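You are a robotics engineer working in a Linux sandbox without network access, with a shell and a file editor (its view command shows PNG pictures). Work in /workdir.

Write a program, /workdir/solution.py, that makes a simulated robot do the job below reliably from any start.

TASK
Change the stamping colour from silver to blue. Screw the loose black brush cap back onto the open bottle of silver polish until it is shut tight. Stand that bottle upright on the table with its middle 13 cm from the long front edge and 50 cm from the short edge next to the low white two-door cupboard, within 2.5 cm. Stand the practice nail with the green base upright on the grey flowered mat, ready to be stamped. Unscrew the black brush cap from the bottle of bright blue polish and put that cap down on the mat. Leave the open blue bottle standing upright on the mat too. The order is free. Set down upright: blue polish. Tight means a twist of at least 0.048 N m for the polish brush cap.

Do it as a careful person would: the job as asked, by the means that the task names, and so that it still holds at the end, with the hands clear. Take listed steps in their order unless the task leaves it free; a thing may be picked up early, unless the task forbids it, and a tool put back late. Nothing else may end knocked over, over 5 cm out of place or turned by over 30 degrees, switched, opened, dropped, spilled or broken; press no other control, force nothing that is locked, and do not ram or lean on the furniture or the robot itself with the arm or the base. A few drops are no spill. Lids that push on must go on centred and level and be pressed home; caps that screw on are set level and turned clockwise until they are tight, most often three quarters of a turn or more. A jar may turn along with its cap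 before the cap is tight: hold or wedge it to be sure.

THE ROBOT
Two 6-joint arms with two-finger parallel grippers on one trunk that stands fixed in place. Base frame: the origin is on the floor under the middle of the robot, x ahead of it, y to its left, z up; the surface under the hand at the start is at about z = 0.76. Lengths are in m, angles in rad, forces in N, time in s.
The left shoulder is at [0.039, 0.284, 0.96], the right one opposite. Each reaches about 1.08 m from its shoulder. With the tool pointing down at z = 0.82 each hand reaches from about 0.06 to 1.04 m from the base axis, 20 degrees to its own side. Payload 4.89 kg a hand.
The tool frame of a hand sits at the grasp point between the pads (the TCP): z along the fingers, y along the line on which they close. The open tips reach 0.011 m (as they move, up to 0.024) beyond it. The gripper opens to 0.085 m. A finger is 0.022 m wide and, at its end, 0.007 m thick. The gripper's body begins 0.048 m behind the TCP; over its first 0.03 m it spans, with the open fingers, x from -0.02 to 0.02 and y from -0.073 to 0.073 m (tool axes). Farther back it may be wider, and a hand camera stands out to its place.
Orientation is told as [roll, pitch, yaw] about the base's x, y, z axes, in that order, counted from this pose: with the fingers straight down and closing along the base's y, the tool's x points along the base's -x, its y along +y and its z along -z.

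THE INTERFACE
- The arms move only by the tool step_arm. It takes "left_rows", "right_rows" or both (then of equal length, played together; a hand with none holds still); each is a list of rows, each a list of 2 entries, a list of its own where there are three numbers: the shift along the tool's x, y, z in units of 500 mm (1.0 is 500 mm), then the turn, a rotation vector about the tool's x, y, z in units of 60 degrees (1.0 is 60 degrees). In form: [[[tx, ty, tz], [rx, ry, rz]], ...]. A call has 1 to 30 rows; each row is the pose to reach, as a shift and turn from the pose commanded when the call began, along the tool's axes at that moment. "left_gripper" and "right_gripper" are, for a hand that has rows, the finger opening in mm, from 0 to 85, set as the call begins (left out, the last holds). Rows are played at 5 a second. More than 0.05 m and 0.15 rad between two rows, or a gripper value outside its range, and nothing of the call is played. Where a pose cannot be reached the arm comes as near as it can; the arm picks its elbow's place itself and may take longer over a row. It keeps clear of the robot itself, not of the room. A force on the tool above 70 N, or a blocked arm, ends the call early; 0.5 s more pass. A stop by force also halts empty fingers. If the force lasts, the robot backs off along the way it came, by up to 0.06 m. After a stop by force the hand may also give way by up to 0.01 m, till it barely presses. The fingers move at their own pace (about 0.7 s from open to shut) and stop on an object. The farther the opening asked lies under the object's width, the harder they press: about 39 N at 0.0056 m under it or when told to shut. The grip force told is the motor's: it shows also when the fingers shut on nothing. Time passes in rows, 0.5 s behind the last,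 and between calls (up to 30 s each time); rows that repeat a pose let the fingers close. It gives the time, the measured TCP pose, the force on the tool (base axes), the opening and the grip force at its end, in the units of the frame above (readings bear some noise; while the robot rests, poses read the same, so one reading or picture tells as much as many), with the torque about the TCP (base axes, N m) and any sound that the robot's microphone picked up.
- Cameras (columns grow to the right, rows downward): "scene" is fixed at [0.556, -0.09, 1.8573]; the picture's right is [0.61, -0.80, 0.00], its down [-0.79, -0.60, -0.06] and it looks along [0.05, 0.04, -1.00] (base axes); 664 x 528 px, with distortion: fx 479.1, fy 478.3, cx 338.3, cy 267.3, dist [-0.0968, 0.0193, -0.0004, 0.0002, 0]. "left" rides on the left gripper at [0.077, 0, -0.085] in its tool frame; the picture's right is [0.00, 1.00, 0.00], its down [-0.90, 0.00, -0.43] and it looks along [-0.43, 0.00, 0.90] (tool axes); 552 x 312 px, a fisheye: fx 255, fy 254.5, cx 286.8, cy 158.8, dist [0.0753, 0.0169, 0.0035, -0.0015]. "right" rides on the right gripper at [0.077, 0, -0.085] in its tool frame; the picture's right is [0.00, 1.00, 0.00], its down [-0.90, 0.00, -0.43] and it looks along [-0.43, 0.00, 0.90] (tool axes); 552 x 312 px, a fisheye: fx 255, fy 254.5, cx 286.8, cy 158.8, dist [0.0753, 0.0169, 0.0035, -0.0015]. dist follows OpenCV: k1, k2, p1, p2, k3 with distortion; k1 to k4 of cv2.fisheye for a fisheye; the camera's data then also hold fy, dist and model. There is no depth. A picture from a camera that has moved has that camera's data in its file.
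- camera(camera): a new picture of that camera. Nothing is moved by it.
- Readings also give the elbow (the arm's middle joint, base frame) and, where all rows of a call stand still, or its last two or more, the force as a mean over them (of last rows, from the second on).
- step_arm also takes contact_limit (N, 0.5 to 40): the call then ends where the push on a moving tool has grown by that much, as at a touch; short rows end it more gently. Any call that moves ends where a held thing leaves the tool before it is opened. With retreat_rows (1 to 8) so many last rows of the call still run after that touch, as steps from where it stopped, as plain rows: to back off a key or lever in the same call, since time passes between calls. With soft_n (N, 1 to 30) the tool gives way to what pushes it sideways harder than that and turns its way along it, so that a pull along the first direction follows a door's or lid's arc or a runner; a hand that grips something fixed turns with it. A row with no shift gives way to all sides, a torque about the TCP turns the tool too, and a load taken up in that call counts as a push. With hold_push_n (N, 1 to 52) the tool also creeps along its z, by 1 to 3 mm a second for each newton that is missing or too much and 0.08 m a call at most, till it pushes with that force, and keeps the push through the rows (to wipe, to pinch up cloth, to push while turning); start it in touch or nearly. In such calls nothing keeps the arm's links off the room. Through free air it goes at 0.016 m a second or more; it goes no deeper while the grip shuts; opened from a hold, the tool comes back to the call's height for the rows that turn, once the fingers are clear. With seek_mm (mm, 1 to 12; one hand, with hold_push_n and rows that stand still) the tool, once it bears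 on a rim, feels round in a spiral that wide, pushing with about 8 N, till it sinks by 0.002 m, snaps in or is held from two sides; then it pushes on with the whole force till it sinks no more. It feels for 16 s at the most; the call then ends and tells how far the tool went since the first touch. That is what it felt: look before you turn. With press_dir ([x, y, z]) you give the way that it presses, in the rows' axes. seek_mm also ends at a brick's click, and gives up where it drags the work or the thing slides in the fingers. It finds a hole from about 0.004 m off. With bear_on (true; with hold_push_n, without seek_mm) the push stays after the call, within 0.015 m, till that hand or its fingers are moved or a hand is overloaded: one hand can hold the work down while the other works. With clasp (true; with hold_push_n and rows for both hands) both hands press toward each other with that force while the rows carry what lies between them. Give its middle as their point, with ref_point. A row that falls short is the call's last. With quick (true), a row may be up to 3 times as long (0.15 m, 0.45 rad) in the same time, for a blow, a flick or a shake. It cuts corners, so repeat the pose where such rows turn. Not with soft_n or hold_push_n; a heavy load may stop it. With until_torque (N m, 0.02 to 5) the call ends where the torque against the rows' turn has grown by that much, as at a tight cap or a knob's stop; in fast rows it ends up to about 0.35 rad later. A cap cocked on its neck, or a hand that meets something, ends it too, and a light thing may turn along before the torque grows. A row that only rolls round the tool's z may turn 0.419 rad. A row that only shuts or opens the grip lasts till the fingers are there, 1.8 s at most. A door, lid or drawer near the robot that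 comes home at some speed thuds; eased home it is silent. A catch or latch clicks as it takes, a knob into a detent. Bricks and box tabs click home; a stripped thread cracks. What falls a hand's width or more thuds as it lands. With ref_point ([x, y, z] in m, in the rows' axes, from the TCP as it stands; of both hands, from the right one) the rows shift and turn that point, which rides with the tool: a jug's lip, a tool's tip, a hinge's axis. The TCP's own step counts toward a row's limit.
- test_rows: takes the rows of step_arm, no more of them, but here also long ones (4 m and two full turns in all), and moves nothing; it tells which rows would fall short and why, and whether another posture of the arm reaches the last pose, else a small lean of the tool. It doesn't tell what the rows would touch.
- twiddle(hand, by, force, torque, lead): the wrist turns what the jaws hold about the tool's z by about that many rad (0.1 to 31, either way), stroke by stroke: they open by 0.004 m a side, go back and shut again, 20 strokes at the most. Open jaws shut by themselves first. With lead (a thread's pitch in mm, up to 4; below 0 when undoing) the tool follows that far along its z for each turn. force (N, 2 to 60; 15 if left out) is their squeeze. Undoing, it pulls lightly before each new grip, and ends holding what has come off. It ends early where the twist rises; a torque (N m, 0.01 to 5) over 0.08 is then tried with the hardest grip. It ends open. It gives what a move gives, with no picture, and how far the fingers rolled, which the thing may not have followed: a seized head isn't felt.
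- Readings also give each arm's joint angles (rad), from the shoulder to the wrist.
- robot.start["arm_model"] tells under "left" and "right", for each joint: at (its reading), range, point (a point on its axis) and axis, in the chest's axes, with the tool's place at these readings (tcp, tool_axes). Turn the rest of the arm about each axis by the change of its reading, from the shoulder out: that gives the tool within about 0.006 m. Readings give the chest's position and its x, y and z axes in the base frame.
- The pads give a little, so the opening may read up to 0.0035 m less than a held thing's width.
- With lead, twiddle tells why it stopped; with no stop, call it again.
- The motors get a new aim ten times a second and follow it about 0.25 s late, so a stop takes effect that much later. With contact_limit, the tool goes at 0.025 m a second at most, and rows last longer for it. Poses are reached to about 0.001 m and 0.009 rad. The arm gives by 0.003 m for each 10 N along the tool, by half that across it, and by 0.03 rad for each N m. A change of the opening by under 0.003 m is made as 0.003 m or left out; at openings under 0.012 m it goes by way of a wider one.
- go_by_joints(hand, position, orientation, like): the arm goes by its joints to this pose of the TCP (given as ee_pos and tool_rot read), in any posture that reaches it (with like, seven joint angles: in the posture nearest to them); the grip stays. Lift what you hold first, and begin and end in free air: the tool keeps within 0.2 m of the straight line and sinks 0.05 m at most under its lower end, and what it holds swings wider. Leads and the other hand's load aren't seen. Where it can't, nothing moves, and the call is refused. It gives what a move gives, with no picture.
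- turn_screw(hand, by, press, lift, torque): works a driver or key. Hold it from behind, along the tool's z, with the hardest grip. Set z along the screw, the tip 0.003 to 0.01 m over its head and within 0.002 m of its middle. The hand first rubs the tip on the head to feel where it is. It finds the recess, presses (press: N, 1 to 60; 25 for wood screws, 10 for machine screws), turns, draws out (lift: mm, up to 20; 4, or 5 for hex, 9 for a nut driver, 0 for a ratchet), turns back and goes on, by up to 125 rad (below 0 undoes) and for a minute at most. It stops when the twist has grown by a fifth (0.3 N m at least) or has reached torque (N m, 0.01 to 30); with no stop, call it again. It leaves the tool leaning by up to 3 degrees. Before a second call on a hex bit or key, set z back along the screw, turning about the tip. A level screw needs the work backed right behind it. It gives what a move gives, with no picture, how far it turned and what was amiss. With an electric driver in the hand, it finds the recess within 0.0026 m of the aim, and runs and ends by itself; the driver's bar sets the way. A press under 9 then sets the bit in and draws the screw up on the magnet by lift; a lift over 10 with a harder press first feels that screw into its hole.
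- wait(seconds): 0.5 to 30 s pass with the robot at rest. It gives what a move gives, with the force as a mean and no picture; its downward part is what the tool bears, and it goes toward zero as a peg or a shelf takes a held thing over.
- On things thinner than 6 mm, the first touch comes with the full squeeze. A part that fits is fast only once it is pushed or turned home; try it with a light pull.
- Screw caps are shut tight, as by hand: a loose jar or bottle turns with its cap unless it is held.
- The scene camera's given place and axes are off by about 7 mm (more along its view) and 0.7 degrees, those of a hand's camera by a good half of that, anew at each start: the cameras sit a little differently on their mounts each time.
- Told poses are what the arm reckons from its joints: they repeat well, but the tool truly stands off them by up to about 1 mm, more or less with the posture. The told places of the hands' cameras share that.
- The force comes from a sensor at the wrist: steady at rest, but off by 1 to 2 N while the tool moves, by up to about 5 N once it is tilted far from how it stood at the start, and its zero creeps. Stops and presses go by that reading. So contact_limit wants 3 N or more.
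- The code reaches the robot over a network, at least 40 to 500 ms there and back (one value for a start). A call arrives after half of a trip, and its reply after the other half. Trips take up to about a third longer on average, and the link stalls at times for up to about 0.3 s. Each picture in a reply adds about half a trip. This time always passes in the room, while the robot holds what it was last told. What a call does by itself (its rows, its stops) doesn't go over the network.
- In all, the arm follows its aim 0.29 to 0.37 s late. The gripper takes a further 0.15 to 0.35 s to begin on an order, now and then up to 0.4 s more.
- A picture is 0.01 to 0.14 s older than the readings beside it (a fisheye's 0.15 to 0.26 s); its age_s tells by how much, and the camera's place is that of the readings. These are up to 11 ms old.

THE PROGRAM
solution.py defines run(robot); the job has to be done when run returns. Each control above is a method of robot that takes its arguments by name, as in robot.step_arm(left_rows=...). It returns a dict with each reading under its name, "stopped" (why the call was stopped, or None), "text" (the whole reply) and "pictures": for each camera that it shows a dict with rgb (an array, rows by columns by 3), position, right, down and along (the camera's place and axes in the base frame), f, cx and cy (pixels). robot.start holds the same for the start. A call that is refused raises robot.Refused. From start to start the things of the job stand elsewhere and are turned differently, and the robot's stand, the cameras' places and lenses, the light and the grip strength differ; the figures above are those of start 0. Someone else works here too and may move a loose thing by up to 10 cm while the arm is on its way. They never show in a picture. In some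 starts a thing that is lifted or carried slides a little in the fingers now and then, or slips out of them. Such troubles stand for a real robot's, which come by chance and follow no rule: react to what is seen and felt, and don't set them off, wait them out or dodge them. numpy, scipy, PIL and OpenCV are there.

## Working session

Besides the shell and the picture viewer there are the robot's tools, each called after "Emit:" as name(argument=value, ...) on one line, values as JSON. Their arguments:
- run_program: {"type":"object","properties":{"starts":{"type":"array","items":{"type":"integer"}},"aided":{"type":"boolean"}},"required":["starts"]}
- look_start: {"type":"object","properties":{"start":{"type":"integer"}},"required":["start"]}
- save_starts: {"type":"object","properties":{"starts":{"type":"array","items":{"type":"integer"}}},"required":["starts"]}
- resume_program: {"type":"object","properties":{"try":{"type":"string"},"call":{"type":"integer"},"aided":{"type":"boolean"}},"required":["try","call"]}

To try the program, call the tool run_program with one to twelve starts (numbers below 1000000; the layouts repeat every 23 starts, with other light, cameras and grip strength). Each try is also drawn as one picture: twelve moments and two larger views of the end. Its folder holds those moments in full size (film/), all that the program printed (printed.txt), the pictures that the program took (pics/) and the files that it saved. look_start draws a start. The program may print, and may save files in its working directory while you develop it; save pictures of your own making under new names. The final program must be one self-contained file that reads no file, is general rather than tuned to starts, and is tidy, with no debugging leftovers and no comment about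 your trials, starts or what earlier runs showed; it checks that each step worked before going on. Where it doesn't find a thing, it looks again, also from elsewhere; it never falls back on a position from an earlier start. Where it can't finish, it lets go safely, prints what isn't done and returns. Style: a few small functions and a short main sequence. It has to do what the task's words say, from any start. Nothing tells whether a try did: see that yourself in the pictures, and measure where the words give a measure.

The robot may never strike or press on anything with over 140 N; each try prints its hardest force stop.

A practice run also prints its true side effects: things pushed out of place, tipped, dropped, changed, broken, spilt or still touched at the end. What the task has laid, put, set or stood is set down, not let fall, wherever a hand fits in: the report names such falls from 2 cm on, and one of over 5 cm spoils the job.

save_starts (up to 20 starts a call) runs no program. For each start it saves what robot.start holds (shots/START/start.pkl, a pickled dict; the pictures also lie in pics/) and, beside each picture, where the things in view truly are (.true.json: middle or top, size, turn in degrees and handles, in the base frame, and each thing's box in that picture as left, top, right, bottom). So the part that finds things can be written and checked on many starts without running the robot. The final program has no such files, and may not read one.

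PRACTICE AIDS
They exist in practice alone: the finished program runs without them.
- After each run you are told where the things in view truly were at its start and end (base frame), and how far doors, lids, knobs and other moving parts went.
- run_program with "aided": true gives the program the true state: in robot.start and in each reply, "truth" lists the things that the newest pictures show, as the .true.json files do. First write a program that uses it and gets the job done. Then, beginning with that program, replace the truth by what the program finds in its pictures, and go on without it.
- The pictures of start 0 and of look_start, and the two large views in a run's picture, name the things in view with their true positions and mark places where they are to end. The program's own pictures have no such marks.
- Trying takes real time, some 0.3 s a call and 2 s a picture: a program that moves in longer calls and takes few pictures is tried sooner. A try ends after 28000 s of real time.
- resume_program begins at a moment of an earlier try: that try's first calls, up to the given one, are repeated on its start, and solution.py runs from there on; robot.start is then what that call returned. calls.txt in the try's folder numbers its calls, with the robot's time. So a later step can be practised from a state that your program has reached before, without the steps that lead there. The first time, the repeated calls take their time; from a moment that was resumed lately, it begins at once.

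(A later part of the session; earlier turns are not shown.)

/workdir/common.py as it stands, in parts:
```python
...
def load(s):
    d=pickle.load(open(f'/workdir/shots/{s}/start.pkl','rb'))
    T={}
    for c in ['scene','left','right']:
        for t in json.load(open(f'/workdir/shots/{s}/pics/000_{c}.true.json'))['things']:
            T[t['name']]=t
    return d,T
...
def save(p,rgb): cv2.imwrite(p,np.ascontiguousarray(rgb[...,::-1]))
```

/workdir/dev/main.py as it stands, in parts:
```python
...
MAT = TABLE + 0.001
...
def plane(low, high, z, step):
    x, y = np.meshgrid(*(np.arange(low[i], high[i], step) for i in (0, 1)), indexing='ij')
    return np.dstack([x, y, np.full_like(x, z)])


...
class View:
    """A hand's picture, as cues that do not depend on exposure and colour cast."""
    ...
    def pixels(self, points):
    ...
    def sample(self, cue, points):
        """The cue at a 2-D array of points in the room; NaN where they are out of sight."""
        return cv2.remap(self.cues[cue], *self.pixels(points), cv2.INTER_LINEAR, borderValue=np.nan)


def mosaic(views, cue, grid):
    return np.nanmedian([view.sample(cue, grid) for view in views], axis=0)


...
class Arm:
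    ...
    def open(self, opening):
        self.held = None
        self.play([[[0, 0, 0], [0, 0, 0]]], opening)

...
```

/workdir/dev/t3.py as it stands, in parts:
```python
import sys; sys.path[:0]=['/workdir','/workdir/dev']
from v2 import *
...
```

View /workdir/runs/016_start4/film.png

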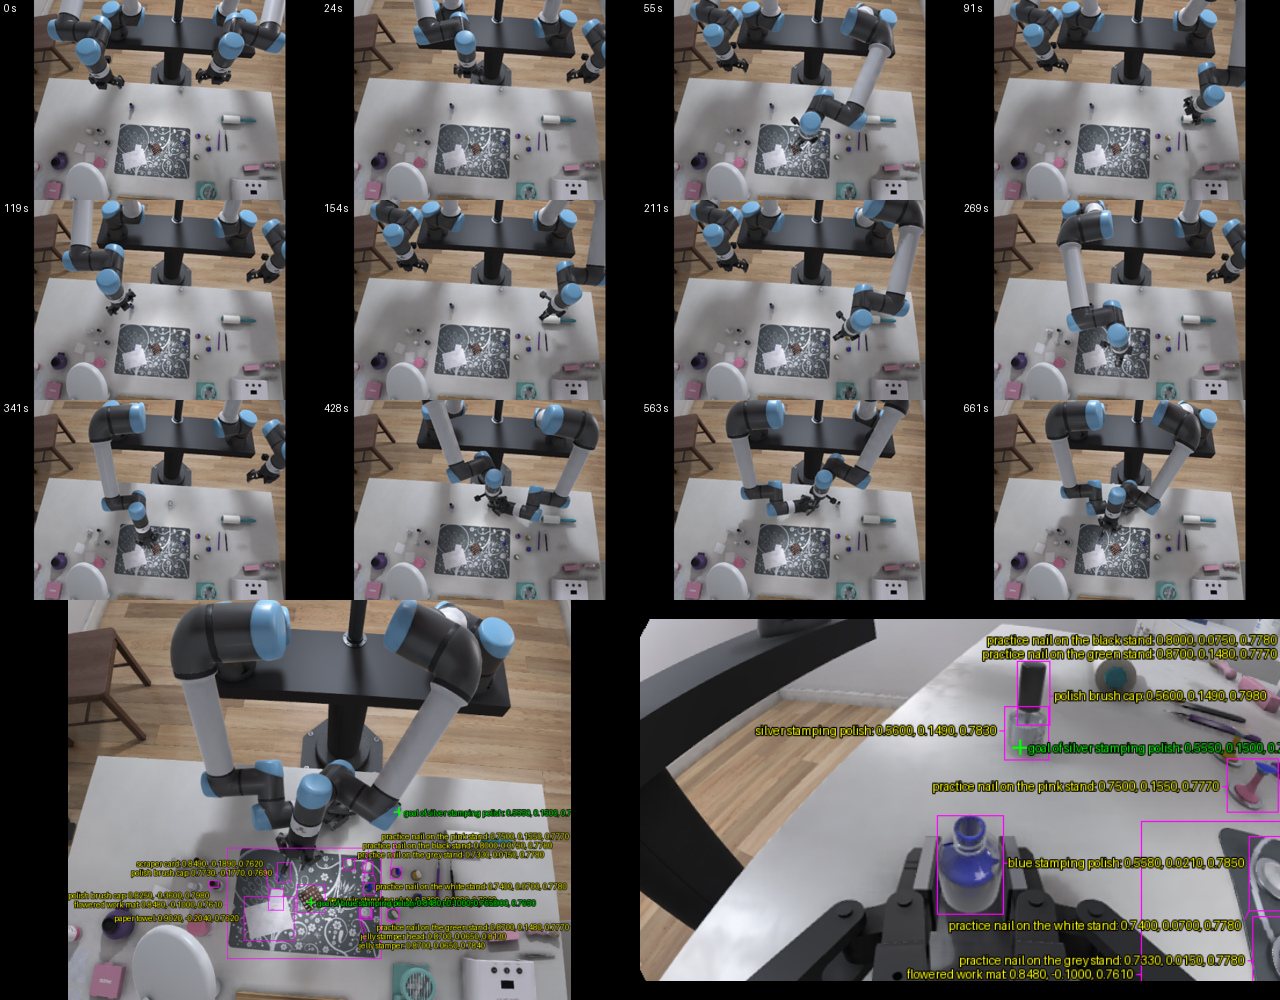

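```bash
cd /workdir && cat > dev/off.py <<'E'
import sys,pickle,importlib,warnings; sys.path[:0]=['/workdir','/workdir/dev']
warnings.simplefilter('ignore')
from main import *
import main
from common import grid as tile,save
np.set_printoptions(precision=4,suppress=True,linewidth=200)
class A:
    def __init__(s,n,m): s.name=n; s.mount=m
def views(run):
    V,J,ml,mr=pickle.load(open(f'/workdir/runs/{run}/views.pkl','rb'))
    arms={'left':A('left',ml),'right':A('right',mr)}
    out=[]
    for n,lens,rows,p,R,call in V:
        v=View(arms[n],lens,rows); v.p,v.R,v.call=p,R,call; out.append(v)
    return out,J,list(arms.values())
def show(a,k,o=0): return np.repeat(np.uint8(np.clip(np.nan_to_num(a)*k+o,0,255))[::-1,::-1,None],3,2)
def crop(v,P,r=32,s=4):
    u,w=v.pixels(np.array(P)); M=np.array([[s,0,s*(r-u)],[0,s,s*(r-w)]],float)
    return cv2.warpAffine(v.lens['rgb'],M,(2*r*s,2*r*s),flags=cv2.INTER_CUBIC)
E
python3 - <<'E'
import sys; sys.path.insert(0,'/workdir/dev')
from off import *
ims=[]
for r in ('016_start1','016_start4'):
    V,J,arms=views(r); V=V[:11]
    g=plane((0.35,-0.7),(1.25,0.9),MAT,0.004)
    ims+=[show(mosaic(V,'black',g),200,50),show(mosaic(V,'cool',g),800,128),show(np.isfinite([v.sample('dark',g) for v in V]).sum(0),30)]
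ims+=[show(mosaic(V[:1],'cool',g),800,128),show(mosaic(V[:1],'dark',g),200,50),cv2.resize(show(J['free'],3000),ims[0].shape[1::-1])]
save('/workdir/view/a.png',cv2.resize(tile(ims,3),None,fx=1.3,fy=1.3))
E
```

```text
(no output)
```

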